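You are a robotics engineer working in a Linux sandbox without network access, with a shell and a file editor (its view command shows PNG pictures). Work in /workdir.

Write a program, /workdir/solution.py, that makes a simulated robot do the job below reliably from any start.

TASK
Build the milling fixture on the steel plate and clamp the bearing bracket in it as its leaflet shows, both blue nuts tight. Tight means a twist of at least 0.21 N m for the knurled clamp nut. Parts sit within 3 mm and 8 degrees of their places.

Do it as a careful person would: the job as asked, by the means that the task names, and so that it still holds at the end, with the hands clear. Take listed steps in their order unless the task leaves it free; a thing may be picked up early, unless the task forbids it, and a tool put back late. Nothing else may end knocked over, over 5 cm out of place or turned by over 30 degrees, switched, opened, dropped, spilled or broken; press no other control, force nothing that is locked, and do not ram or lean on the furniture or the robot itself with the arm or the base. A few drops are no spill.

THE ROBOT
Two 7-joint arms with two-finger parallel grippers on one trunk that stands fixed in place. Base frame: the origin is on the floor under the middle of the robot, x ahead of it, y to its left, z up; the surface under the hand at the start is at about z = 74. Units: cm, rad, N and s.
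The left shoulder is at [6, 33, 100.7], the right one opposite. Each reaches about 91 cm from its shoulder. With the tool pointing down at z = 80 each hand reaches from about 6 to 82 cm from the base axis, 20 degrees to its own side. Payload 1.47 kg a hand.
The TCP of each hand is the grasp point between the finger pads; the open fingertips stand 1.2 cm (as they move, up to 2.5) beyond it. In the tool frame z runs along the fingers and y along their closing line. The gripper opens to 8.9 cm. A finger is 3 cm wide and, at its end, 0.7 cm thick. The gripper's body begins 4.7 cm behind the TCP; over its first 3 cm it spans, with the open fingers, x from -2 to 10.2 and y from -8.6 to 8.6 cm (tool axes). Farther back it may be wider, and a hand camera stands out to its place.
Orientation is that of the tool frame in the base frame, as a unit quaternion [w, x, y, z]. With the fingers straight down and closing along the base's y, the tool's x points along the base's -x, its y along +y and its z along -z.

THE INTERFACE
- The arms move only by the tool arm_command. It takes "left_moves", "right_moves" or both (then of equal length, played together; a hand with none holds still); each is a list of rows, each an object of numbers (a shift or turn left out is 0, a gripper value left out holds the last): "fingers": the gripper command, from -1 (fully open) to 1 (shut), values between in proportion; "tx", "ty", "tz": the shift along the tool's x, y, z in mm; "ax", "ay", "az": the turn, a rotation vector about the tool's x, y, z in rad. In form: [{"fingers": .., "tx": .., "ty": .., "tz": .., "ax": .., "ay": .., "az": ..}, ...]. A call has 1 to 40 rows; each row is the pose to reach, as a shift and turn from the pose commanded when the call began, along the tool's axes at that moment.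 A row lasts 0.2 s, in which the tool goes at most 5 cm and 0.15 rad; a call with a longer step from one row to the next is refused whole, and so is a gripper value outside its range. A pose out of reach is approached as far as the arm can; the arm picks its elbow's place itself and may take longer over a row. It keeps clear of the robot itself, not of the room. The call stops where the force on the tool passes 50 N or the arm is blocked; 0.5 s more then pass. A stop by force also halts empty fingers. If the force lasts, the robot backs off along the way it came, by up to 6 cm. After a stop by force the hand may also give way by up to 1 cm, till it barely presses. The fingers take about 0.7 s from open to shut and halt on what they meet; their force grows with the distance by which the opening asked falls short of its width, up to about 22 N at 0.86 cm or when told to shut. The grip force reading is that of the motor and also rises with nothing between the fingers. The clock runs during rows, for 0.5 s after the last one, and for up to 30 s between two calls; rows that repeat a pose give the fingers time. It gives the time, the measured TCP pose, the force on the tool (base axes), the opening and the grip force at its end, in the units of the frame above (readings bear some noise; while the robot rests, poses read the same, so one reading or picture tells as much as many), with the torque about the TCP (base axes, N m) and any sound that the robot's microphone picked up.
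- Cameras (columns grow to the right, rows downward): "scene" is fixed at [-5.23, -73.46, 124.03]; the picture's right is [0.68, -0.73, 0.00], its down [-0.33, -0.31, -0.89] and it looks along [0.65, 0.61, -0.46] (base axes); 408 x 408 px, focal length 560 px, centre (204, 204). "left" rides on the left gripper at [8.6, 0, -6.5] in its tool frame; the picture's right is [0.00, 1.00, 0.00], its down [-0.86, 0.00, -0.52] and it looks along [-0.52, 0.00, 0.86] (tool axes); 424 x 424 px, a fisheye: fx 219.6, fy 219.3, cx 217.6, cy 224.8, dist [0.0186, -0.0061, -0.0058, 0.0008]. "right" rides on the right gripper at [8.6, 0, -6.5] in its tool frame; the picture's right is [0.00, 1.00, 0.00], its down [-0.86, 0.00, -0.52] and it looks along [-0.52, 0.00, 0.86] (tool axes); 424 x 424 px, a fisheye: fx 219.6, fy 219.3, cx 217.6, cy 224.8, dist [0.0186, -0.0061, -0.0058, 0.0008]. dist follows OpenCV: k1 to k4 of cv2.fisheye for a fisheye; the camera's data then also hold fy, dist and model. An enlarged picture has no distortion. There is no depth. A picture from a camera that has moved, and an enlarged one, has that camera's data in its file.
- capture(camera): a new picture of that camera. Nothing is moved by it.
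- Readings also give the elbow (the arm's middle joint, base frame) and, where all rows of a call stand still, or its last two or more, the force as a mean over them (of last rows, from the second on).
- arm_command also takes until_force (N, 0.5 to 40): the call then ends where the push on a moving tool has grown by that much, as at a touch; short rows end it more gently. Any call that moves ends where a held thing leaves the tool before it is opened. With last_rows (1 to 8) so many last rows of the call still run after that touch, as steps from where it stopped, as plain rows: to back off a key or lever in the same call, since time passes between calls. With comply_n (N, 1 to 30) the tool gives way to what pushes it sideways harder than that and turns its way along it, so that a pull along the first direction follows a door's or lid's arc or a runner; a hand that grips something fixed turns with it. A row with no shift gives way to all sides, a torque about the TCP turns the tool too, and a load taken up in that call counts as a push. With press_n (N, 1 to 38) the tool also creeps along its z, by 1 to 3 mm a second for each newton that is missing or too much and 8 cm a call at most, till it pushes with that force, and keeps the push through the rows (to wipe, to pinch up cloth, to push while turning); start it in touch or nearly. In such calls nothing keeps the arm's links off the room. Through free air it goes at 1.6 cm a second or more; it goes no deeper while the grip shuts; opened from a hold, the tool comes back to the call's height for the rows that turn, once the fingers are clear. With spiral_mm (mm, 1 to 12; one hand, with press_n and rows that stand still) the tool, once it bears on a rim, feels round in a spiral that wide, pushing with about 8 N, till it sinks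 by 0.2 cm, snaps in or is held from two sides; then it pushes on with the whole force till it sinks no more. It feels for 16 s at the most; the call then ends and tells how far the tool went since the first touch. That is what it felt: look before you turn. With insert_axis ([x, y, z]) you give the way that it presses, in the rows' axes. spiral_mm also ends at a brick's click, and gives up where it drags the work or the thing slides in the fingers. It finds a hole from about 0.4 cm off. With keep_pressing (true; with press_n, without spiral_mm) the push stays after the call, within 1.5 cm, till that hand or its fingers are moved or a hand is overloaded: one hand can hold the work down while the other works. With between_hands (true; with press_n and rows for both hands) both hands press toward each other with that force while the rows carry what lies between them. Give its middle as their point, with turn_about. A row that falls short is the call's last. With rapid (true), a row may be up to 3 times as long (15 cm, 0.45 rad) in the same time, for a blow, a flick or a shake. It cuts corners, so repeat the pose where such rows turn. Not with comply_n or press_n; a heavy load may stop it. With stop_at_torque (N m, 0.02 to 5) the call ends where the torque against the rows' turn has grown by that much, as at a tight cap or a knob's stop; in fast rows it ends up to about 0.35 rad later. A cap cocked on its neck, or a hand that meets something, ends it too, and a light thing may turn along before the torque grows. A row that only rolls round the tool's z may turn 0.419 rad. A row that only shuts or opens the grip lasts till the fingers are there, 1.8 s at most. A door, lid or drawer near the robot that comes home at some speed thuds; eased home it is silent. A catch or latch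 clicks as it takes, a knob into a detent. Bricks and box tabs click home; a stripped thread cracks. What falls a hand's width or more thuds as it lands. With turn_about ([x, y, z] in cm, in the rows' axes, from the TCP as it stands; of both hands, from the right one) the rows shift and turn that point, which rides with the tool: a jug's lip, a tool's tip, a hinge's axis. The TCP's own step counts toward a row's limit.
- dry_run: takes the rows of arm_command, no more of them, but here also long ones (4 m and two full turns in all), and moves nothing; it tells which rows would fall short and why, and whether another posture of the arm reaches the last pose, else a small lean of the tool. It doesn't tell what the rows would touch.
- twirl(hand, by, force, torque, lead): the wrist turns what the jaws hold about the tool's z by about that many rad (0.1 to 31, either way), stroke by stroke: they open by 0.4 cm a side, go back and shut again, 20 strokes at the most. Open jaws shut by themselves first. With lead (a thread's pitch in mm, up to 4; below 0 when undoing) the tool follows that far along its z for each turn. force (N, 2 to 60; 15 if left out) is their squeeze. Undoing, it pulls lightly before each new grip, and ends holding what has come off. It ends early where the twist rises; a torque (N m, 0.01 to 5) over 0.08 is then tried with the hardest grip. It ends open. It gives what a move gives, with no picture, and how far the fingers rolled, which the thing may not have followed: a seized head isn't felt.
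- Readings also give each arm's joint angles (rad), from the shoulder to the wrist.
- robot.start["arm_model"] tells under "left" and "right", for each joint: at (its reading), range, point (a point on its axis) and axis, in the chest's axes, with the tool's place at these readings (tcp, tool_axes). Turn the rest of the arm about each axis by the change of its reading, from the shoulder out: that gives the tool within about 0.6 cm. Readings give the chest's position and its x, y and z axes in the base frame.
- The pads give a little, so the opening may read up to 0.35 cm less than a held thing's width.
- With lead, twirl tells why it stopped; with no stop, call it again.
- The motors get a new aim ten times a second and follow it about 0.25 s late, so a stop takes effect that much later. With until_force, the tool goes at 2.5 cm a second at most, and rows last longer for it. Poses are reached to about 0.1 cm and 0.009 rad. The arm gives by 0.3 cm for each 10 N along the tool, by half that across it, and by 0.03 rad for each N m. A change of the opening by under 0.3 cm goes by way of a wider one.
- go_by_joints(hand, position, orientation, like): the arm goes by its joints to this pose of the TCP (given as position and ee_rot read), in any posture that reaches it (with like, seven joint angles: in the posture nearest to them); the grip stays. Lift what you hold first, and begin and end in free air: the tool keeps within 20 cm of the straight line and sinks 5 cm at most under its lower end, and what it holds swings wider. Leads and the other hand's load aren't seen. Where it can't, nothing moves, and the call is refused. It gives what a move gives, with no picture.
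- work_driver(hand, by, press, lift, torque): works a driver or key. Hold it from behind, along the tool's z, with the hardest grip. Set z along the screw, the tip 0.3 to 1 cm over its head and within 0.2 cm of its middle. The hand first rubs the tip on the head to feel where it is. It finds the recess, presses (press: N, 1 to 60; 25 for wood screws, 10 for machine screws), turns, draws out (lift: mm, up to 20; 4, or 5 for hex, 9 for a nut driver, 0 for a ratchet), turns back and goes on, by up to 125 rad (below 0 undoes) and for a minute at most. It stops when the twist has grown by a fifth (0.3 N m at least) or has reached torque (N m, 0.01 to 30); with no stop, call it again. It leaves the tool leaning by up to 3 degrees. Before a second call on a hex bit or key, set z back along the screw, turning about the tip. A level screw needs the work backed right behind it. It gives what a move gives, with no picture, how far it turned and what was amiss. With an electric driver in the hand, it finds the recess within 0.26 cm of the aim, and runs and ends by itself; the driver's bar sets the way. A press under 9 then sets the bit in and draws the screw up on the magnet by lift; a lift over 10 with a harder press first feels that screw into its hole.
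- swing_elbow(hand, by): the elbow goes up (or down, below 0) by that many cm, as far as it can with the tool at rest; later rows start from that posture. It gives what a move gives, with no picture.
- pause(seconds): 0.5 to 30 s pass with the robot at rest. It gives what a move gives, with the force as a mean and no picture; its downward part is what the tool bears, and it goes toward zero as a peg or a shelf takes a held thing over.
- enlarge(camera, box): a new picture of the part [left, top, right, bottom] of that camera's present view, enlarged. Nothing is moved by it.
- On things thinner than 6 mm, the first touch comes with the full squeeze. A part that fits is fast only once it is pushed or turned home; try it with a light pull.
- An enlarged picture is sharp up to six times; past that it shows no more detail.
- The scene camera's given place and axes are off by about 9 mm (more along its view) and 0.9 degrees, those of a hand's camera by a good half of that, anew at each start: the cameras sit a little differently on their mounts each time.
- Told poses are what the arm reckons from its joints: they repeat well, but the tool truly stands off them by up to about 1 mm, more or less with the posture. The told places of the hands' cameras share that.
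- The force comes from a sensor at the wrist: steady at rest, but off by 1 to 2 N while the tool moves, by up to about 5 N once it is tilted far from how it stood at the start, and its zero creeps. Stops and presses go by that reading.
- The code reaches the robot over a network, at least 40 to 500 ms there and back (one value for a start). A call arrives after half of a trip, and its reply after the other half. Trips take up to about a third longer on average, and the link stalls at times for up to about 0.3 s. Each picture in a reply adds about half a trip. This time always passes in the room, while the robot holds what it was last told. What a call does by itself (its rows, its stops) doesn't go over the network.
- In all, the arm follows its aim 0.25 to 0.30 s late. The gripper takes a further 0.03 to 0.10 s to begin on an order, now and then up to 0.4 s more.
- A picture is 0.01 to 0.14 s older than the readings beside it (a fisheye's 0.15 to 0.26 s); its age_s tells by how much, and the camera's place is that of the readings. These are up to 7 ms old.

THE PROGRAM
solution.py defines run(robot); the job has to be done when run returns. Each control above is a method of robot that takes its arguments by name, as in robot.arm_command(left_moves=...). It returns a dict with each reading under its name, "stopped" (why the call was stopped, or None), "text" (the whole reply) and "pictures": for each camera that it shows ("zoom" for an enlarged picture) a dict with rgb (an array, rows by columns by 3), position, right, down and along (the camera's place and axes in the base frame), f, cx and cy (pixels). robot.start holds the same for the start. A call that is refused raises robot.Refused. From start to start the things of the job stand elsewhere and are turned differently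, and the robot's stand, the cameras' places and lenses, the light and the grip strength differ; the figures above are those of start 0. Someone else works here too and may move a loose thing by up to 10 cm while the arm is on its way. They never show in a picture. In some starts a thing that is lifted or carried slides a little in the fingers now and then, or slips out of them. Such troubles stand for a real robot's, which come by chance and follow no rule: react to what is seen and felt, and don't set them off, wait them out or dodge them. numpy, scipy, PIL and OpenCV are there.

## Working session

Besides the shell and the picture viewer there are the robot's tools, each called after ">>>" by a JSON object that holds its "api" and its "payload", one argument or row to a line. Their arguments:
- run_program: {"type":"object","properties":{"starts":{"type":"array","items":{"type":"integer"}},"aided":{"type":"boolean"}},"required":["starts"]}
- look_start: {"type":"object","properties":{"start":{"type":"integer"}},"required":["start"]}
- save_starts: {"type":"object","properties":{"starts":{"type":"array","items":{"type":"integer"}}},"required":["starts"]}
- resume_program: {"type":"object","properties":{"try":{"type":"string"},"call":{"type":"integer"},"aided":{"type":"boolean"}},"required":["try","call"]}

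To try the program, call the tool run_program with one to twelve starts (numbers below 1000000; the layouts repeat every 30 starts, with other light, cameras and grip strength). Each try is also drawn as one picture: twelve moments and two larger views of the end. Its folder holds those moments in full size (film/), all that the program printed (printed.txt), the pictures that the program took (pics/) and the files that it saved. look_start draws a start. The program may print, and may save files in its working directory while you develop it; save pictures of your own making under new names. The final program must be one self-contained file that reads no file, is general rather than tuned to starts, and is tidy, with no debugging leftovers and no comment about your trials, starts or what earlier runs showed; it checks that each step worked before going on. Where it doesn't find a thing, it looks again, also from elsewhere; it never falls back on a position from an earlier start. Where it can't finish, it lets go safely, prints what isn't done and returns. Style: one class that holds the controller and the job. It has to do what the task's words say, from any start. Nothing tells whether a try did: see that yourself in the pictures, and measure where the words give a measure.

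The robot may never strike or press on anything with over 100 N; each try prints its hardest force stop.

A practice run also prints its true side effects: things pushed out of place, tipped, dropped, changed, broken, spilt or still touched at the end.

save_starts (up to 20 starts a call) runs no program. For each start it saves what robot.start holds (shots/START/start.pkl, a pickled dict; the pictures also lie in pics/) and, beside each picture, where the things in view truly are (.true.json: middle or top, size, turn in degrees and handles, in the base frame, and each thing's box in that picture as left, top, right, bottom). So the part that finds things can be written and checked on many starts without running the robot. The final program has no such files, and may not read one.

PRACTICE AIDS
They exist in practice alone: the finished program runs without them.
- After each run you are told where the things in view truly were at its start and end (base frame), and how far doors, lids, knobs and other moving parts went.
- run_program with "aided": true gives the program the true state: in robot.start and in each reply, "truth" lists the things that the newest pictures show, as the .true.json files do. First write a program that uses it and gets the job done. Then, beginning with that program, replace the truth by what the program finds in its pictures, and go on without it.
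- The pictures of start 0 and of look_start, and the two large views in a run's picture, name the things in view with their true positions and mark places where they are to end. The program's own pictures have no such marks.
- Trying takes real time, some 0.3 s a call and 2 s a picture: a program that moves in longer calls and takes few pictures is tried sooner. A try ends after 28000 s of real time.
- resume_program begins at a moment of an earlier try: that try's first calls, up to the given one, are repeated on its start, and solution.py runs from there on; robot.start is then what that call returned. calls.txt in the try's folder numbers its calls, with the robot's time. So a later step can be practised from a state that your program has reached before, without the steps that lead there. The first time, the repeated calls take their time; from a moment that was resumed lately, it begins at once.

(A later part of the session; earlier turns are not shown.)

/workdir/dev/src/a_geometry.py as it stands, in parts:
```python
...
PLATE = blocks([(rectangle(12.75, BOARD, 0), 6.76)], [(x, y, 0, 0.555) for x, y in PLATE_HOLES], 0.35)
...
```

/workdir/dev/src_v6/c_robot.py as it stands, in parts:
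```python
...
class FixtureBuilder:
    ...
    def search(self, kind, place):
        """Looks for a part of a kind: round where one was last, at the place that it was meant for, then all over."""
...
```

>>> {"api": "run_program", "payload": {
  "starts": [241,242,244,245,247,248,249,251,252,253,254,255]
}}

```text
start 241: the program ran to its end; ended at 1186 s after 655 calls; force stops 0; side effects: none; picture: runs/019_start241/film.png
truly, at the start (base frame, cm): rest pad middle [49.4, 18.1, 76.1], turned -76.0 degrees; rest pad middle [79.2, 10.2, 75.3], turned 129.0 degrees; rest pad middle [48.8, 21.9, 76.1], turned 40.0 degrees; locating pin middle [55.4, 29.8, 74.7], turned -5.0 degrees; locating pin middle [52.2, 9.8, 76.9], turned -28.0 degrees; heel post middle [49.7, 13.5, 77.0], turned 100.0 degrees; heel post middle [65.6, 27.8, 76.2], turned 156.0 degrees; bearing bracket middle [49.1, -1.7, 76.5], turned 87.0 degrees; clamping strap middle [49.5, -18.1, 75.4], turned -110.0 degrees; thick washer middle [60.0, -26.0, 75.9], turned -90.0 degrees; clamping strap middle [70.1, -43.6, 74.6], turned -3.0 degrees; thick washer middle [60.0, -31.5, 75.9], turned -90.0 degrees; knurled clamp nut middle [45.0, 6.7, 74.9], turned -15.0 degrees; knurled clamp nut middle [57.7, -38.7, 75.7], turned 65.0 degrees; fixture kit board middle [62.0, -8.0, 75.2], turned -90.0 degrees
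truly, at the end (base frame, cm): rest pad middle [68.7, -4.1, 76.9], turned -156.0 degrees; rest pad middle [67.0, -12.0, 76.9], turned 88.0 degrees; rest pad middle [65.3, -4.0, 76.9], turned 5.0 degrees; locating pin middle [65.2, -6.8, 77.7], turned -79.0 degrees; locating pin middle [68.8, -9.2, 77.7], turned -49.0 degrees; heel post middle [67.0, 2.6, 77.8], turned 130.0 degrees; heel post middle [67.0, -18.6, 77.8], turned 146.0 degrees; bearing bracket middle [67.1, -8.0, 79.9], turned 90.0 degrees; clamping strap middle [67.0, -0.3, 79.8], turned 91.0 degrees; thick washer middle [66.9, -15.5, 80.7], turned -88.0 degrees; clamping strap middle [67.0, -15.8, 79.8], turned -90.0 degrees; thick washer middle [67.0, -0.6, 80.7], turned -55.0 degrees; knurled clamp nut middle [67.0, -15.4, 81.9], turned 14.0 degrees; knurled clamp nut middle [67.0, -0.6, 81.9], turned 79.0 degrees; fixed jaw middle [71.0, 49.2, 75.1], turned 92.0 degrees; sliding jaw middle [71.0, 42.8, 75.1], turned 92.0 degrees
Twist measured on the nuts (N m): 0.39, 0.33.

start 242: the program ran to its end; ended at 1200 s after 608 calls; force stops 0; side effects: none; picture: runs/019_start242/film.png
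truly, at the start (base frame, cm): rest pad middle [44.1, 31.6, 75.3], turned -160.0 degrees; rest pad middle [70.8, 27.9, 76.1], turned 88.0 degrees; rest pad middle [67.4, 12.5, 76.1], turned 11.0 degrees; locating pin middle [70.7, 14.4, 76.9], turned 14.0 degrees; locating pin middle [48.7, 30.6, 76.9], turned -157.0 degrees; heel post middle [51.3, 36.3, 76.2], turned 2.0 degrees; heel post middle [69.8, 18.5, 77.0], turned 143.0 degrees; bearing bracket middle [48.8, 3.7, 76.5], turned 77.0 degrees; clamping strap middle [41.1, -33.8, 75.1], turned 77.0 degrees; thick washer middle [55.0, -21.0, 75.9], turned -90.0 degrees; clamping strap middle [51.4, -34.9, 75.4], turned 108.0 degrees; thick washer middle [55.0, -26.5, 75.9], turned -90.0 degrees; knurled clamp nut middle [61.0, -36.7, 75.7], turned -152.0 degrees; knurled clamp nut middle [45.1, -10.0, 75.7], turned 147.0 degrees; fixture kit board middle [57.0, -3.0, 75.2], turned -90.0 degrees; fixture plate middle [62.0, -3.0, 78.3], turned -90.0 degrees
truly, at the end (base frame, cm): rest pad middle [63.7, 0.9, 76.9], turned 170.0 degrees; rest pad middle [60.3, 1.0, 76.9], turned 108.0 degrees; rest pad middle [62.0, -7.1, 76.9], turned 35.0 degrees; locating pin middle [60.2, -1.8, 77.8], turned -60.0 degrees; locating pin middle [63.7, -4.2, 77.8], turned 165.0 degrees; heel post middle [62.0, 7.6, 77.7], turned -58.0 degrees; heel post middle [62.0, -13.6, 77.7], turned 82.0 degrees; bearing bracket middle [61.9, -3.0, 79.9], turned 88.0 degrees; clamping strap middle [61.9, -10.7, 79.8], turned -89.0 degrees; thick washer middle [62.0, 4.3, 80.7], turned -69.0 degrees; clamping strap middle [62.0, 4.8, 79.8], turned 90.0 degrees; thick washer middle [61.9, -10.4, 80.7], turned -66.0 degrees; knurled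 clamp nut middle [61.9, -10.4, 81.9], turned -133.0 degrees; knurled clamp nut middle [62.0, 4.4, 81.9], turned 148.0 degrees; fixed jaw middle [66.0, 54.2, 75.1], turned 92.0 degrees; sliding jaw middle [66.0, 47.8, 75.1], turned 92.0 degrees
Twist measured on the nuts (N m): 0.37, 0.41.

start 244: the program ran to its end; ended at 1209 s after 626 calls; force stops 0; side effects: none; picture: runs/019_start244/film.png
truly, at the start (base frame, cm): rest pad middle [56.8, 1.9, 76.1], turned -99.0 degrees; rest pad middle [77.8, 9.6, 75.3], turned -151.0 degrees; rest pad middle [49.2, 13.2, 76.1], turned 143.0 degrees; locating pin middle [48.0, 18.6, 76.9], turned -163.0 degrees; locating pin middle [53.8, 7.2, 76.9], turned -159.0 degrees; heel post middle [51.7, 20.0, 77.0], turned 110.0 degrees; heel post middle [74.6, 14.8, 77.0], turned -14.0 degrees; bearing bracket middle [47.8, -1.8, 76.5], turned -2.0 degrees; clamping strap middle [66.4, -40.2, 75.4], turned -3.0 degrees; thick washer middle [60.0, -26.0, 75.9], turned -90.0 degrees; clamping strap middle [68.2, -34.3, 75.4], turned 34.0 degrees; thick washer middle [60.0, -31.5, 75.9], turned -90.0 degrees; knurled clamp nut middle [56.0, -16.3, 75.7], turned -17.0 degrees; knurled clamp nut middle [47.5, -39.6, 75.7], turned 80.0 degrees; fixture kit board middle [62.0, -8.0, 75.2], turned -90.0 degrees
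truly, at the end (base frame, cm): rest pad middle [68.7, -4.0, 76.9], turned -149.0 degrees; rest pad middle [67.0, -12.0, 76.9], turned 165.0 degrees; rest pad middle [65.3, -4.0, 76.9], turned 123.0 degrees; locating pin middle [65.2, -6.8, 77.7], turned -124.0 degrees; locating pin middle [68.8, -9.2, 77.7], turned -180.0 degrees; heel post middle [67.1, 2.6, 77.8], turned 139.0 degrees; heel post middle [67.0, -18.6, 77.8], turned -1.0 degrees; bearing bracket middle [67.0, -8.0, 79.9], turned -90.0 degrees; clamping strap middle [67.0, -15.8, 79.8], turned -90.0 degrees; thick washer middle [66.9, -15.4, 80.7], turned -88.0 degrees; clamping strap middle [67.0, -0.2, 79.8], turned 89.0 degrees; thick washer middle [67.0, -0.7, 80.7], turned -56.0 degrees; knurled clamp nut middle [67.0, -0.6, 81.9], turned -92.0 degrees; knurled clamp nut middle [67.0, -15.4, 81.9], turned 93.0 degrees; fixed jaw middle [71.0, 49.2, 75.1], turned 92.0 degrees; sliding jaw middle [71.0, 42.8, 75.1], turned 92.0 degrees
Twist measured on the nuts (N m): 0.47, 0.33.

start 245: the program ran to its end; ended at 1093 s after 638 calls; force stops 0; side effects: none; picture: runs/019_start245/film.png
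truly, at the start (base frame, cm): rest pad middle [70.7, 36.8, 75.3], turned 55.0 degrees; rest pad middle [54.1, 39.4, 75.3], turned 132.0 degrees; rest pad middle [73.7, 40.3, 75.3], turned -19.0 degrees; locating pin middle [46.2, 20.6, 76.1], turned -31.0 degrees; locating pin middle [51.9, 15.7, 76.9], turned 7.0 degrees; heel post middle [67.3, 17.5, 77.0], turned -121.0 degrees; heel post middle [53.5, 21.1, 77.0], turned -86.0 degrees; bearing bracket middle [48.6, -2.2, 76.5], turned 163.0 degrees; clamping strap middle [64.7, -33.6, 75.1], turned -48.0 degrees; thick washer middle [60.0, -16.0, 75.9], turned -90.0 degrees; clamping strap middle [74.5, -23.7, 75.4], turned -157.0 degrees; thick washer middle [60.0, -21.5, 75.9], turned -90.0 degrees; knurled clamp nut middle [43.7, 6.0, 74.9], turned -20.0 degrees; knurled clamp nut middle [45.1, -19.0, 74.9], turned 94.0 degrees; fixture plate middle [67.0, 2.0, 78.3], turned -90.0 degrees; fixture kit board middle [62.0, 2.0, 75.2], turned -90.0 degrees
truly, at the end (base frame, cm): rest pad middle [65.4, 6.0, 76.9], turned 70.0 degrees; rest pad middle [68.8, 6.0, 76.9], turned 97.0 degrees; rest pad middle [67.1, -2.0, 76.9], turned -79.0 degrees; locating pin middle [68.9, 0.8, 77.8], turned -40.0 degrees; locating pin middle [65.3, 3.2, 77.8], turned -62.0 degrees; heel post middle [67.1, -8.6, 77.8], turned -112.0 degrees; heel post middle [67.1, 12.6, 77.8], turned -132.0 degrees; bearing bracket middle [67.1, 1.9, 79.9], turned 90.0 degrees; clamping strap middle [67.1, 9.8, 79.8], turned 91.0 degrees; thick washer middle [67.1, 9.4, 80.7], turned -65.0 degrees; clamping strap middle [67.1, -5.7, 79.8], turned -90.0 degrees; thick washer middle [67.1, -5.4, 80.7], turned -78.0 degrees; knurled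 clamp nut middle [67.1, 9.4, 81.9], turned 3.0 degrees; knurled clamp nut middle [67.1, -5.4, 81.9], turned 49.0 degrees; fixed jaw middle [71.0, 59.2, 75.1], turned 92.0 degrees; sliding jaw middle [71.0, 52.8, 75.1], turned 92.0 degrees
Twist measured on the nuts (N m): 0.38, 0.33.

start 247: the program ran to its end; ended at 1336 s after 713 calls; force stops 0; side effects: none; picture: runs/019_start247/film.png
truly, at the start (base frame, cm): rest pad middle [78.9, 4.0, 75.3], turned -123.0 degrees; rest pad middle [53.1, 29.6, 75.3], turned 114.0 degrees; rest pad middle [49.5, -12.1, 76.1], turned -80.0 degrees; locating pin middle [60.5, 27.2, 74.9], turned 23.0 degrees; locating pin middle [67.4, 29.1, 74.8], turned -179.0 degrees; heel post middle [74.7, 11.5, 77.0], turned 108.0 degrees; heel post middle [57.1, 27.4, 76.2], turned -101.0 degrees; bearing bracket middle [49.7, 0.7, 76.5], turned 120.0 degrees; clamping strap middle [45.9, -24.9, 75.1], turned 72.0 degrees; thick washer middle [60.0, -26.0, 75.9], turned -90.0 degrees; clamping strap middle [69.6, -38.1, 75.4], turned -41.0 degrees; thick washer middle [60.0, -31.5, 75.9], turned -90.0 degrees; knurled clamp nut middle [51.7, -24.3, 75.7], turned -22.0 degrees; knurled clamp nut middle [61.2, -36.6, 75.7], turned 11.0 degrees; fixture kit board middle [62.0, -8.0, 75.2], turned -90.0 degrees; fixture plate middle [67.0, -8.0, 78.3], turned -90.0 degrees
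truly, at the end (base frame, cm): rest pad middle [67.1, -12.0, 76.9], turned -168.0 degrees; rest pad middle [65.4, -3.9, 76.9], turned 129.0 degrees; rest pad middle [68.8, -3.9, 76.9], turned -131.0 degrees; locating pin middle [65.3, -6.7, 77.8], turned -112.0 degrees; locating pin middle [68.9, -9.1, 77.7], turned 9.0 degrees; heel post middle [67.1, -18.6, 77.7], turned 124.0 degrees; heel post middle [67.1, 2.6, 77.8], turned -161.0 degrees; bearing bracket middle [67.1, -7.9, 79.9], turned 89.0 degrees; clamping strap middle [67.1, -15.7, 79.8], turned -89.0 degrees; thick washer middle [67.0, -15.3, 80.7], turned -74.0 degrees; clamping strap middle [67.1, -0.3, 79.8], turned 90.0 degrees; thick washer middle [67.1, -0.6, 80.7], turned -70.0 degrees; knurled clamp nut middle [67.1, -15.3, 81.9], turned -23.0 degrees; knurled clamp nut middle [67.1, -0.5, 81.9], turned 22.0 degrees; fixed jaw middle [71.0, 49.2, 75.1], turned 92.0 degrees; sliding jaw middle [71.0, 42.8, 75.1], turned 92.0 degrees
Twist measured on the nuts (N m): 0.35, 0.39.

start 248: the program ran to its end; ended at 1822 s after 1254 calls; force stops 0; side effects: none; picture: runs/019_start248/film.png
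truly, at the start (base frame, cm): rest pad middle [52.6, 24.7, 76.1], turned -77.0 degrees; rest pad middle [45.7, 15.2, 75.3], turned 128.0 degrees; rest pad middle [79.2, 27.5, 75.3], turned -95.0 degrees; locating pin middle [75.0, 38.0, 76.1], turned 1.0 degrees; locating pin middle [75.0, 32.4, 76.9], turned -45.0 degrees; heel post middle [67.5, 41.0, 76.2], turned -40.0 degrees; heel post middle [74.9, 24.5, 77.0], turned -23.0 degrees; bearing bracket middle [54.4, 6.5, 76.5], turned -77.0 degrees; clamping strap middle [68.0, -31.1, 75.4], turned -37.0 degrees; thick washer middle [60.0, -16.0, 75.9], turned -90.0 degrees; clamping strap middle [48.0, -20.0, 75.4], turned 0.0 degrees; thick washer middle [60.0, -21.5, 75.9], turned -90.0 degrees; knurled clamp nut middle [46.1, 5.3, 75.3], turned -96.0 degrees; knurled clamp nut middle [48.2, -7.9, 75.7], turned -143.0 degrees; fixture kit board middle [62.0, 2.0, 75.2], turned -90.0 degrees; fixture plate middle [67.0, 2.0, 78.3], turned -90.0 degrees
truly, at the end (base frame, cm): rest pad middle [68.7, 6.0, 76.9], turned -85.0 degrees; rest pad middle [65.3, 6.0, 76.9], turned 178.0 degrees; rest pad middle [67.0, -2.0, 76.9], turned -146.0 degrees; locating pin middle [65.2, 3.2, 77.7], turned -83.0 degrees; locating pin middle [68.8, 0.8, 77.7], turned -59.0 degrees; heel post middle [67.0, -8.6, 77.8], turned 171.0 degrees; heel post middle [67.0, 12.6, 77.8], turned -84.0 degrees; bearing bracket middle [67.0, 2.0, 79.9], turned -90.0 degrees; clamping strap middle [67.0, -5.8, 79.8], turned -90.0 degrees; thick washer middle [67.0, 9.3, 80.7], turned -68.0 degrees; clamping strap middle [67.1, 9.7, 79.8], turned 91.0 degrees; thick washer middle [67.0, -5.4, 80.7], turned -83.0 degrees; knurled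 clamp nut middle [67.0, 9.4, 82.6], turned 142.0 degrees; knurled clamp nut middle [64.9, 11.2, 77.7], turned 90.0 degrees; fixed jaw middle [71.0, 59.2, 75.1], turned 92.0 degrees; sliding jaw middle [71.0, 52.8, 75.1], turned 92.0 degrees
Trying again: the heel post slipped out of the fingers.
Trying again: the clamp nut slipped out of the fingers.
Trying again: the clamp nut is not as it was.
Trying again: the clamp nut is not as it was.
Trying again: the clamp nut is not as it was.
Trying again: the clamp nut is not as it was.
Trying again: the clamp nut is not as it was.
Trying again: the clamp nut is not as it was.
Trying again: the clamp nut is not as it was.
Trying again: the clamp nut is not as it was.
Trying again: the clamp nut is not as it was.
Trying again: the clamp nut is not as it was.
Trying again: the clamp nut is not as it was.
Trying again: the clamp nut is not as it was.
Trying again: the clamp nut is not as it was.
Trying again: the clamp nut is not as it was.
Trying again: the clamp nut is not as it was.
Stopping: a clamp nut could not be put in its place.
Not done: 1 x clamp nut not in place.
Twist measured on the nuts (N m): 0.00.
Not done: not both nuts are tight.

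start 249: the program ran to its end; ended at 1096 s after 673 calls; force stops 0; side effects: none; picture: runs/019_start249/film.png
truly, at the start (base frame, cm): rest pad middle [44.5, -2.0, 75.3], turned -156.0 degrees; rest pad middle [57.4, -9.8, 76.1], turned -139.0 degrees; rest pad middle [73.5, 11.1, 76.1], turned -46.0 degrees; locating pin middle [47.7, 7.2, 76.9], turned 98.0 degrees; locating pin middle [57.4, 24.4, 74.7], turned 18.0 degrees; heel post middle [74.0, 7.1, 77.0], turned 57.0 degrees; heel post middle [47.8, 2.4, 77.0], turned -88.0 degrees; bearing bracket middle [47.8, -10.8, 76.5], turned 46.0 degrees; clamping strap middle [67.8, -48.2, 75.0], turned 173.0 degrees; thick washer middle [60.0, -31.0, 75.9], turned -90.0 degrees; clamping strap middle [50.8, -20.0, 75.4], turned -12.0 degrees; thick washer middle [60.0, -36.5, 75.9], turned -90.0 degrees; knurled clamp nut middle [75.5, -33.5, 75.7], turned -7.0 degrees; knurled clamp nut middle [44.1, -34.0, 74.9], turned -106.0 degrees; fixture kit board middle [62.0, -13.0, 75.2], turned -90.0 degrees
truly, at the end (base frame, cm): rest pad middle [68.8, -8.9, 76.9], turned 140.0 degrees; rest pad middle [65.4, -8.9, 76.9], turned -134.0 degrees; rest pad middle [67.1, -16.9, 76.9], turned -101.0 degrees; locating pin middle [68.9, -14.1, 77.7], turned 79.0 degrees; locating pin middle [65.3, -11.7, 77.8], turned -12.0 degrees; heel post middle [67.1, -23.5, 77.8], turned 92.0 degrees; heel post middle [67.1, -2.3, 77.8], turned -74.0 degrees; bearing bracket middle [67.1, -12.8, 79.9], turned 90.0 degrees; clamping strap middle [67.1, -20.7, 79.8], turned -90.0 degrees; thick washer middle [67.0, -5.5, 80.7], turned -65.0 degrees; clamping strap middle [67.0, -5.1, 79.8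], turned 90.0 degrees; thick washer middle [67.0, -20.3, 80.7], turned -81.0 degrees; knurled clamp nut middle [67.1, -20.3, 81.9], turned 30.0 degrees; knurled clamp nut middle [67.1, -5.5, 81.9], turned -83.0 degrees; fixed jaw middle [71.0, 44.2, 75.1], turned 92.0 degrees; sliding jaw middle [71.0, 37.8, 75.1], turned 92.0 degrees
Twist measured on the nuts (N m): 0.46, 0.38.

start 251: the program ran to its end; ended at 963 s after 569 calls; force stops 0; side effects: none; picture: runs/019_start251/film.png
truly, at the start (base frame, cm): rest pad middle [52.1, 17.6, 76.1], turned -65.0 degrees; rest pad middle [72.5, 11.4, 76.1], turned 112.0 degrees; rest pad middle [52.0, 24.9, 76.1], turned -170.0 degrees; locating pin middle [66.3, 25.7, 76.9], turned 95.0 degrees; locating pin middle [76.6, 8.1, 76.9], turned -133.0 degrees; heel post middle [52.4, 5.6, 77.0], turned 14.0 degrees; heel post middle [49.9, 0.4, 77.0], turned -54.0 degrees; bearing bracket middle [48.7, -10.7, 76.5], turned -114.0 degrees; clamping strap middle [65.8, -28.4, 75.4], turned 121.0 degrees; thick washer middle [60.0, -26.0, 75.9], turned -90.0 degrees; clamping strap middle [70.9, -39.5, 75.4], turned -74.0 degrees; thick washer middle [60.0, -31.5, 75.9], turned -90.0 degrees; knurled clamp nut middle [62.4, -35.9, 75.7], turned -131.0 degrees; knurled clamp nut middle [52.1, -37.0, 75.7], turned 178.0 degrees; fixture kit board middle [62.0, -8.0, 75.2], turned -90.0 degrees; fixture plate middle [67.0, -8.0, 78.3], turned -90.0 degrees
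truly, at the end (base frame, cm): rest pad middle [68.8, -4.0, 76.9], turned -124.0 degrees; rest pad middle [67.0, -11.9, 76.9], turned 37.0 degrees; rest pad middle [65.3, -4.0, 76.9], turned -135.0 degrees; locating pin middle [68.8, -9.2, 77.7], turned 60.0 degrees; locating pin middle [65.2, -6.8, 77.8], turned 152.0 degrees; heel post middle [67.1, 2.6, 77.8], turned -21.0 degrees; heel post middle [67.1, -18.5, 77.8], turned -25.0 degrees; bearing bracket middle [67.0, -8.0, 79.9], turned -89.0 degrees; clamping strap middle [67.1, -15.6, 79.8], turned -90.0 degrees; thick washer middle [67.0, -15.4, 80.7], turned -75.0 degrees; clamping strap middle [67.0, -0.2, 79.8], turned 88.0 degrees; thick washer middle [67.0, -0.6, 80.7], turned -73.0 degrees; knurled clamp nut middle [67.0, -0.6, 81.9], turned -112.0 degrees; knurled clamp nut middle [67.0, -15.4, 81.9], turned -156.0 degrees; fixed jaw middle [71.0, 49.2, 75.1], turned 92.0 degrees; sliding jaw middle [71.0, 42.8, 75.1], turned 92.0 degrees
Twist measured on the nuts (N m): 0.42, 0.37.

start 252: the program ran to its end; ended at 1232 s after 628 calls; force stops 0; side effects: none; picture: runs/019_start252/film.png
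truly, at the start (base frame, cm): rest pad middle [39.7, -3.7, 75.3], turned -12.0 degrees; rest pad middle [42.8, 17.6, 76.1], turned -126.0 degrees; rest pad middle [58.5, 32.6, 75.3], turned 108.0 degrees; locating pin middle [47.2, 14.9, 75.5], turned -74.0 degrees; locating pin middle [62.7, 30.2, 76.9], turned 167.0 degrees; heel post middle [43.0, 0.7, 77.0], turned -1.0 degrees; heel post middle [69.3, 31.9, 76.2], turned -34.0 degrees; bearing bracket middle [48.0, -9.8, 76.5], turned -121.0 degrees; clamping strap middle [69.4, -35.2, 75.4], turned 55.0 degrees; thick washer middle [55.0, -21.0, 75.9], turned -90.0 degrees; clamping strap middle [45.9, -35.6, 75.4], turned 3.0 degrees; thick washer middle [55.0, -26.5, 75.9], turned -90.0 degrees; knurled clamp nut middle [44.9, -19.0, 75.7], turned -176.0 degrees; knurled clamp nut middle [43.3, -25.5, 75.7], turned 88.0 degrees; fixture plate middle [62.0, -3.0, 78.3], turned -90.0 degrees; fixture kit board middle [57.0, -3.0, 75.2], turned -90.0 degrees
truly, at the end (base frame, cm): rest pad middle [60.4, 1.0, 76.9], turned 53.0 degrees; rest pad middle [62.0, -7.0, 76.9], turned -158.0 degrees; rest pad middle [63.8, 1.0, 76.9], turned 82.0 degrees; locating pin middle [60.3, -1.8, 77.7], turned 31.0 degrees; locating pin middle [63.9, -4.2, 77.7], turned 131.0 degrees; heel post middle [62.1, 7.6, 77.8], turned -21.0 degrees; heel post middle [62.1, -13.6, 77.8], turned -114.0 degrees; bearing bracket middle [62.1, -3.1, 79.9], turned -90.0 degrees; clamping strap middle [62.1, -10.8, 79.8], turned -90.0 degrees; thick washer middle [62.1, 4.3, 80.7], turned -71.0 degrees; clamping strap middle [62.1, 4.8, 79.8], turned 90.0 degrees; thick washer middle [62.0, -10.3, 80.7], turned -83.0 degrees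; knurled clamp nut middle [62.0, -10.4, 81.9], turned 179.0 degrees; knurled clamp nut middle [62.1, 4.4, 81.9], turned 138.0 degrees; fixed jaw middle [66.0, 54.2, 75.1], turned 92.0 degrees; sliding jaw middle [66.0, 47.8, 75.1], turned 92.0 degrees
Twist measured on the nuts (N m): 0.43, 0.34.

start 253: the program ran to its end; ended at 1461 s after 787 calls; force stops 0; side effects: none; picture: runs/019_start253/film.png
truly, at the start (base frame, cm): rest pad middle [49.9, 32.2, 75.3], turned 51.0 degrees; rest pad middle [49.9, 4.1, 76.1], turned 94.0 degrees; rest pad middle [62.7, 33.4, 75.3], turned -18.0 degrees; locating pin middle [73.3, 20.5, 76.9], turned -105.0 degrees; locating pin middle [80.3, 21.3, 74.7], turned 90.0 degrees; heel post middle [73.1, 17.1, 77.0], turned 81.0 degrees; heel post middle [57.1, 31.9, 75.2], turned -9.0 degrees; bearing bracket middle [50.0, 17.2, 76.5], turned 102.0 degrees; clamping strap middle [65.4, -22.3, 75.4], turned 116.0 degrees; thick washer middle [60.0, -21.0, 75.9], turned -90.0 degrees; clamping strap middle [68.3, -34.1, 75.4], turned -64.0 degrees; thick washer middle [60.0, -26.5, 75.9], turned -90.0 degrees; knurled clamp nut middle [51.8, -9.4, 75.7], turned -76.0 degrees; knurled clamp nut middle [56.3, -4.2, 75.7], turned 77.0 degrees; fixture kit board middle [62.0, -3.0, 75.2], turned -90.0 degrees; fixture plate middle [67.0, -3.0, 78.3], turned -90.0 degrees
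truly, at the end (base frame, cm): rest pad middle [65.3, 1.0, 76.9], turned 71.0 degrees; rest pad middle [67.0, -7.0, 76.9], turned 108.0 degrees; rest pad middle [68.7, 1.0, 76.9], turned -68.0 degrees; locating pin middle [68.8, -4.2, 77.7], turned -59.0 degrees; locating pin middle [65.2, -1.8, 77.7], turned -171.0 degrees; heel post middle [67.0, 7.6, 77.8], turned 15.0 degrees; heel post middle [67.0, -13.6, 77.8], turned 84.0 degrees; bearing bracket middle [67.1, -3.0, 79.9], turned 90.0 degrees; clamping strap middle [67.1, -10.7, 79.8], turned -90.0 degrees; thick washer middle [66.9, -10.4, 80.7], turned -84.0 degrees; clamping strap middle [67.1, 4.8, 79.8], turned 91.0 degrees; thick washer middle [67.0, 4.3, 80.7], turned -59.0 degrees; knurled clamp nut middle [67.0, 4.4, 81.9], turned -94.0 degrees; knurled clamp nut middle [67.0, -10.4, 81.9], turned 60.0 degrees; fixed jaw middle [71.0, 54.2, 75.1], turned 92.0 degrees; sliding jaw middle [71.0, 47.8, 75.1], turned 92.0 degrees
Trying again: the rest pad is not as it was.
Twist measured on the nuts (N m): 0.38, 0.36.

start 254: the program ran to its end; ended at 1304 s after 819 calls; force stops 0; side effects: none; picture: runs/019_start254/film.png
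truly, at the start (base frame, cm): rest pad middle [48.1, 34.6, 74.9], turned -157.0 degrees; rest pad middle [66.8, 33.4, 75.3], turned 170.0 degrees; rest pad middle [42.9, -0.7, 76.1], turned 7.0 degrees; locating pin middle [49.1, 17.7, 76.9], turned 27.0 degrees; locating pin middle [71.0, 8.4, 76.9], turned 176.0 degrees; heel post middle [41.5, 9.2, 76.2], turned 121.0 degrees; heel post middle [52.5, -2.2, 77.0], turned -111.0 degrees; bearing bracket middle [43.5, -21.7, 76.5], turned -36.0 degrees; clamping strap middle [66.1, -20.7, 75.4], turned 177.0 degrees; thick washer middle [55.0, -21.0, 75.9], turned -90.0 degrees; clamping strap middle [54.4, -36.1, 75.4], turned 95.0 degrees; thick washer middle [55.0, -26.5, 75.9], turned -90.0 degrees; knurled clamp nut middle [65.0, -27.6, 75.7], turned 9.0 degrees; knurled clamp nut middle [68.0, -36.5, 75.7], turned -131.0 degrees; fixture kit board middle [57.0, -3.0, 75.2], turned -90.0 degrees; fixture plate middle [62.0, -3.0, 78.3], turned -90.0 degrees
truly, at the end (base frame, cm): rest pad middle [62.1, -6.9, 76.9], turned -53.0 degrees; rest pad middle [60.4, 1.1, 76.9], turned -148.0 degrees; rest pad middle [63.8, 1.1, 76.9], turned 22.0 degrees; locating pin middle [63.9, -4.2, 77.8], turned 11.0 degrees; locating pin middle [60.3, -1.8, 77.8], turned 102.0 degrees; heel post middle [62.1, 7.7, 77.7], turned 92.0 degrees; heel post middle [62.1, -13.5, 77.8], turned -157.0 degrees; bearing bracket middle [62.1, -3.0, 79.9], turned -89.0 degrees; clamping strap middle [62.2, -10.6, 79.8], turned -91.0 degrees; thick washer middle [62.1, 4.4, 80.7], turned -71.0 degrees; clamping strap middle [62.1, 4.9, 79.8], turned 89.0 degrees; thick washer middle [62.1, -10.3, 80.7], turned -85.0 degrees;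 knurled clamp nut middle [62.1, 4.5, 81.9], turned 27.0 degrees; knurled clamp nut middle [62.1, -10.3, 81.9], turned -123.0 degrees; fixed jaw middle [66.0, 54.2, 75.1], turned 92.0 degrees; sliding jaw middle [66.0, 47.8, 75.1], turned 92.0 degrees
Trying again: the rest pad slipped out of the fingers.
Twist measured on the nuts (N m): 0.36, 0.38.

start 255: the program ran to its end; ended at 1302 s after 824 calls; force stops 0; side effects: none; picture: runs/019_start255/film.png
truly, at the start (base frame, cm): rest pad middle [48.8, 21.9, 76.1], turned 158.0 degrees; rest pad middle [60.5, 37.9, 75.3], turned 139.0 degrees; rest pad middle [39.6, 0.6, 74.9], turned -104.0 degrees; locating pin middle [69.3, 28.2, 76.9], turned -103.0 degrees; locating pin middle [75.0, 18.7, 74.7], turned 82.0 degrees; heel post middle [48.1, 38.1, 76.2], turned 30.0 degrees; heel post middle [66.3, 36.9, 76.2], turned -11.0 degrees; bearing bracket middle [43.9, 11.3, 76.5], turned -21.0 degrees; clamping strap middle [69.8, -31.3, 75.4], turned -5.0 degrees; thick washer middle [55.0, -16.0, 75.9], turned -90.0 degrees; clamping strap middle [41.9, -12.6, 75.4], turned -127.0 degrees; thick washer middle [55.0, -21.5, 75.9], turned -90.0 degrees; knurled clamp nut middle [44.1, -28.6, 75.7], turned -127.0 degrees; knurled clamp nut middle [51.2, -28.2, 75.7], turned -173.0 degrees; fixture plate middle [62.0, 2.0, 78.3], turned -90.0 degrees; fixture kit board middle [57.0, 2.0, 75.2], turned -90.0 degrees
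truly, at the end (base frame, cm): rest pad middle [60.2, 5.9, 76.9], turned 178.0 degrees; rest pad middle [63.6, 6.0, 76.9], turned 115.0 degrees; rest pad middle [62.0, -2.0, 76.9], turned -156.0 degrees; locating pin middle [63.8, 0.8, 77.8], turned -128.0 degrees; locating pin middle [60.1, 3.1, 77.7], turned 32.0 degrees; heel post middle [62.1, -8.6, 77.7], turned 78.0 degrees; heel post middle [61.8, 12.6, 77.7], turned -76.0 degrees; bearing bracket middle [61.9, 1.9, 79.9], turned -89.0 degrees; clamping strap middle [61.8, 9.8, 79.8], turned 91.0 degrees; thick washer middle [62.1, -5.4, 80.7], turned -77.0 degrees; clamping strap middle [62.1, -5.8, 79.8], turned -89.0 degrees; thick washer middle [61.8, 9.4, 80.7], turned -88.0 degrees; knurled clamp nut middle [62.1, -5.4, 81.9], turned -105.0 degrees; knurled clamp nut middle [61.8, 9.4, 81.9], turned -153.0 degrees; fixed jaw middle [66.0, 59.2, 75.1], turned 92.0 degrees; sliding jaw middle [66.0, 52.8, 75.1], turned 92.0 degrees
Twist measured on the nuts (N m): 0.35, 0.38.
```

```bash
cd /workdir; ls runs/019_start248/pics/*.png | sed 's/.*\///' | sort -n | awk -F_ '$1>560{printf "%s ",$1}'; echo; python3 - <<'E'
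import glob,cv2,numpy as np,json
fs=sorted(glob.glob('/workdir/runs/019_start248/pics/*_zoom.png'),key=lambda f:int(f.split('/')[-1].split('_')[0]))
fs=fs[-12:]
ims=[]
for f in fs:
    im=cv2.imread(f); cv2.putText(im,f.split('/')[-1].split('_')[0],(4,20),0,.7,(0,255,255),2); ims.append(cv2.resize(im,(380,380)))
cv2.imwrite('/tmp/m248.png',np.vstack([np.hstack(ims[i:i+4]) for i in (0,4,8)]))
E
tail -42 runs/019_start248/calls.txt | awk '{printf "%s %s %s; ",$1,$2,$4}'
```

```text
563 566 570 573 576 579 584 587 590 593 596 599 602 605 609 612 616 621 624 627 630 633 636 644 647 650 653 656 659 666 669 672 675 678 681 687 690 693 696 699 702 705 708 711 714 718 724 727 730 733 736 739 744 747 750 753 756 759 763 770 773 776 779 782 785 790 793 796 799 802 805 809 815 818 821 824 827 830 836 839 842 845 848 851 855 860 864 867 870 873 876 881 884 887 890 893 896 900 905 908 911 914 918 921 926 929 932 935 938 941 945 951 954 957 960 963 966 973 976 979 982 985 988 992 997 1000 1003 1006 1009 1012 1017 1020 1023 1026 1030 1033 1036 1039 1042 1045 1049 1054 1057 1060 1063 1066 1069 1074 1077 1080 1083 1087 1090 1094 1099 1102 1105 1108 1111 1114 1119 1122 1125 1128 1131 1134 1140 1143 1146 1150 1153 1156 1163 1166 1169 1172 1175 1178 1181 1184 1187 1190 1194 1197 1200 1203 1206 1211 1214 1220 1223 1227 1232 1235 1238 1241 1244 1247 1252 1255 1258 1261 1264 1267 1271 1277 1280 1283 1286 1289 1292 1297 1300 1303 1306 1309 1312 1316 
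1213 1767.3 dry_run; 1214 1770.0 arm_command; 1215 1770.2 enlarge; 1216 1770.6 dry_run; 1217 1773.1 arm_command; 1218 1773.3 enlarge; 1219 1773.8 dry_run; 1220 1776.5 arm_command; 1221 1776.6 enlarge; 1222 1777.0 dry_run; 1223 1779.5 arm_command; 1224 1779.6 enlarge; 1225 1780.0 dry_run; 1226 1782.7 arm_command; 1227 1782.9 enlarge; 1228 1783.3 dry_run; 1229 1787.6 arm_command; 1230 1787.9 dry_run; 1231 1791.9 arm_command; 1232 1792.1 enlarge; 1233 1792.5 dry_run; 1234 1795.2 arm_command; 1235 1795.3 enlarge; 1236 1795.7 dry_run; 1237 1798.2 arm_command; 1238 1798.4 enlarge; 1239 1798.8 dry_run; 1240 1801.5 arm_command; 1241 1801.6 enlarge; 1242 1802.4 dry_run; 1243 1805.3 arm_command; 1244 1805.5 enlarge; 1245 1805.8 dry_run; 1246 1808.1 arm_command; 1247 1808.3 enlarge; 1248 1812.2 dry_run; 1249 1814.7 arm_command; 1250 1815.6 arm_command; 1251 1815.7 enlarge; 1252 1816.2 dry_run; 1253 1820.5 arm_command; 1254 1822.1 go_by_joints; 
```

View /tmp/m248.png

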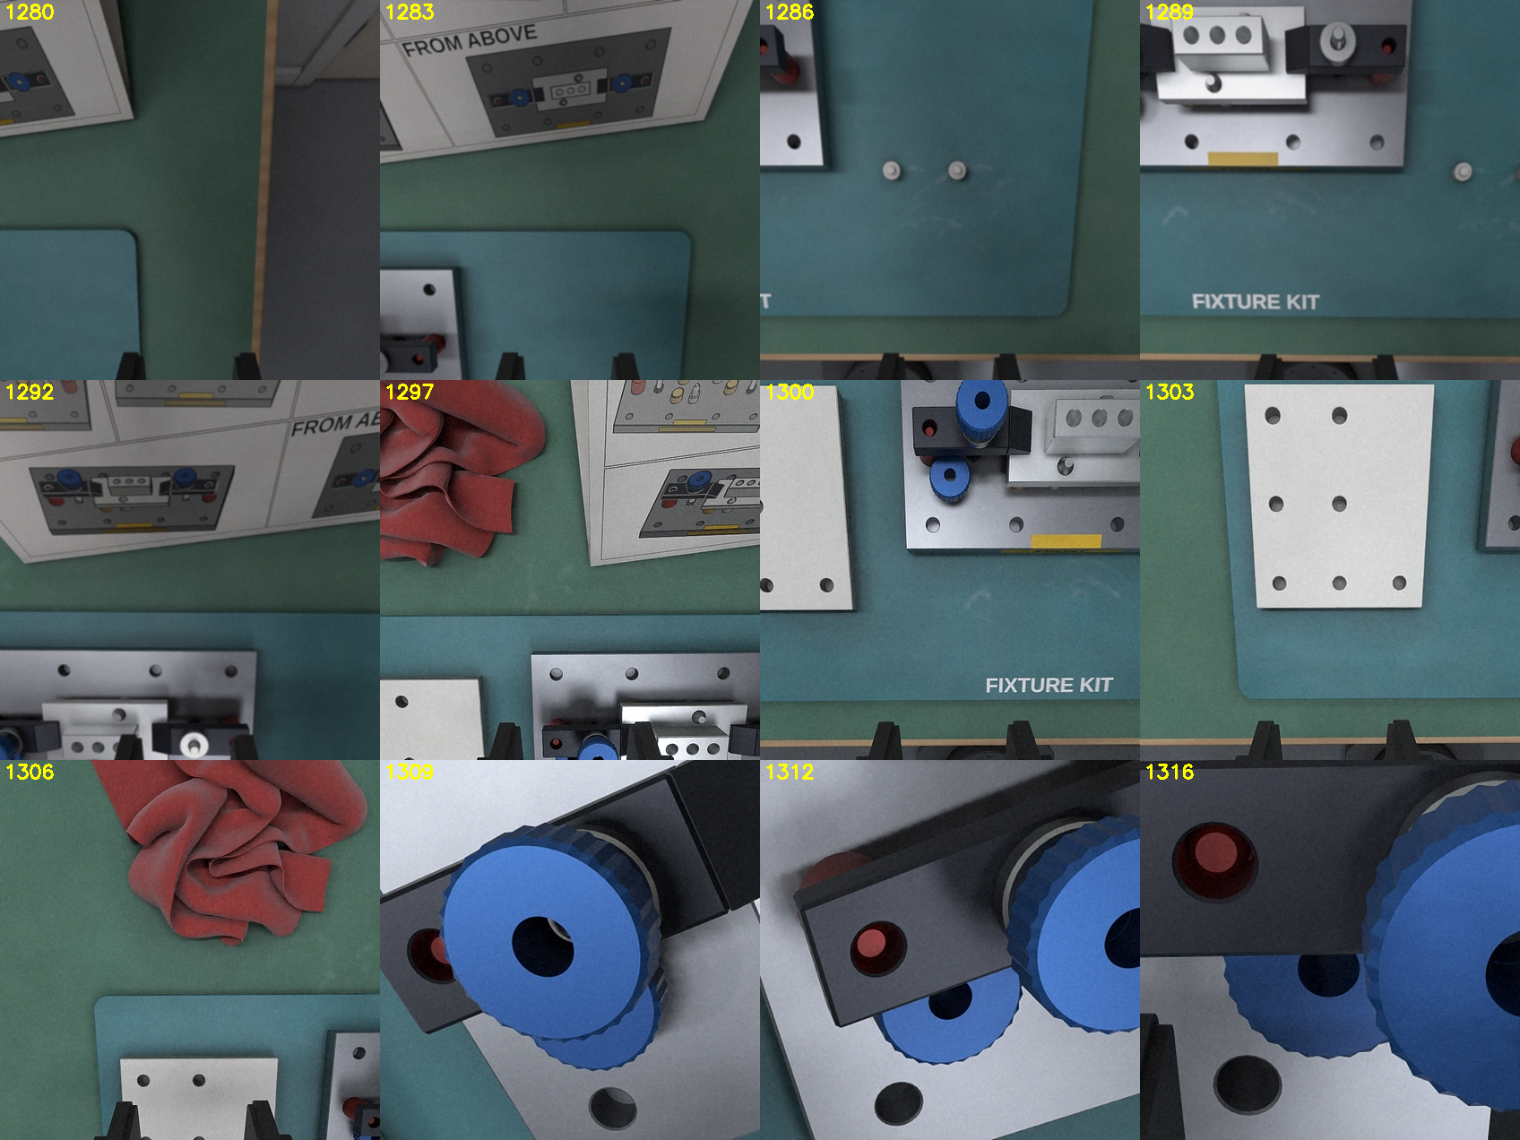

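```bash
cd /workdir && python3 - <<'E'
import re,glob,numpy as np
n=0
for f in sorted(glob.glob('runs/01[2467]_*/log.txt')):
    L=open(f).read().splitlines(); n+=1
    pl=[l for l in L if 'calibrate_camera' in l]
    if not pl: continue
    plate=np.array(re.findall(r'\[([^\]]*)\]',pl[-1])[1].split(),float)
    for i,l in enumerate(L):
        if 'slipped' in l and '!!' in l:
            prev=[x for x in L[max(0,i-4):i] if '->' in x]
            p=np.array(re.search(r'-> \[([^\]]*)\]',prev[-1]).group(1).split(),float)-plate
            what=re.search(r'the (.*) slipped',l).group(1)
            print(f[5:17],l.split('!!')[1].split()[0],what.split()[-1],'u %.1f v %.1f h %.1f'%(-p[1],p[0],p[2]),'ON PLATE' if abs(p[1])<13 and abs(p[0])<7 else '')
print(n,'runs')
E
```

```text
012_start42/ carry strap u 22.2 v 1.6 h 7.2 
012_start47/ pick pad u -16.2 v 9.1 h 2.0 
012_start47/ carry pad u -4.1 v -2.2 h 7.0 ON PLATE
012_start54/ carry nut u 6.8 v 0.1 h 11.5 ON PLATE
012_start54/ carry nut u 7.3 v 0.5 h 14.7 ON PLATE
014_start133 carry pad u -29.6 v -3.2 h 11.5 
014_start142 carry pad u -18.6 v 9.0 h 11.6 
014_start142 carry pad u 0.3 v -16.4 h 7.8 
014_start147 carry nut u 7.8 v -11.6 h 9.8 
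016_start152 carry post u -19.7 v -3.4 h 8.0 
016_start175 carry nut u 16.1 v 1.1 h 9.9 
016_start179 carry pad u -4.1 v 1.8 h 6.5 ON PLATE
017_start183 carry post u 10.3 v -0.7 h 10.6 ON PLATE
017_start187 carry pin u 0.7 v -11.3 h 8.3 
017_start192 carry pin u -14.9 v -14.8 h 8.0 
017_start192 pick post u -34.8 v 7.1 h 5.3 
017_start197 carry nut u 0.5 v -6.8 h 9.5 ON PLATE
40 runs
```

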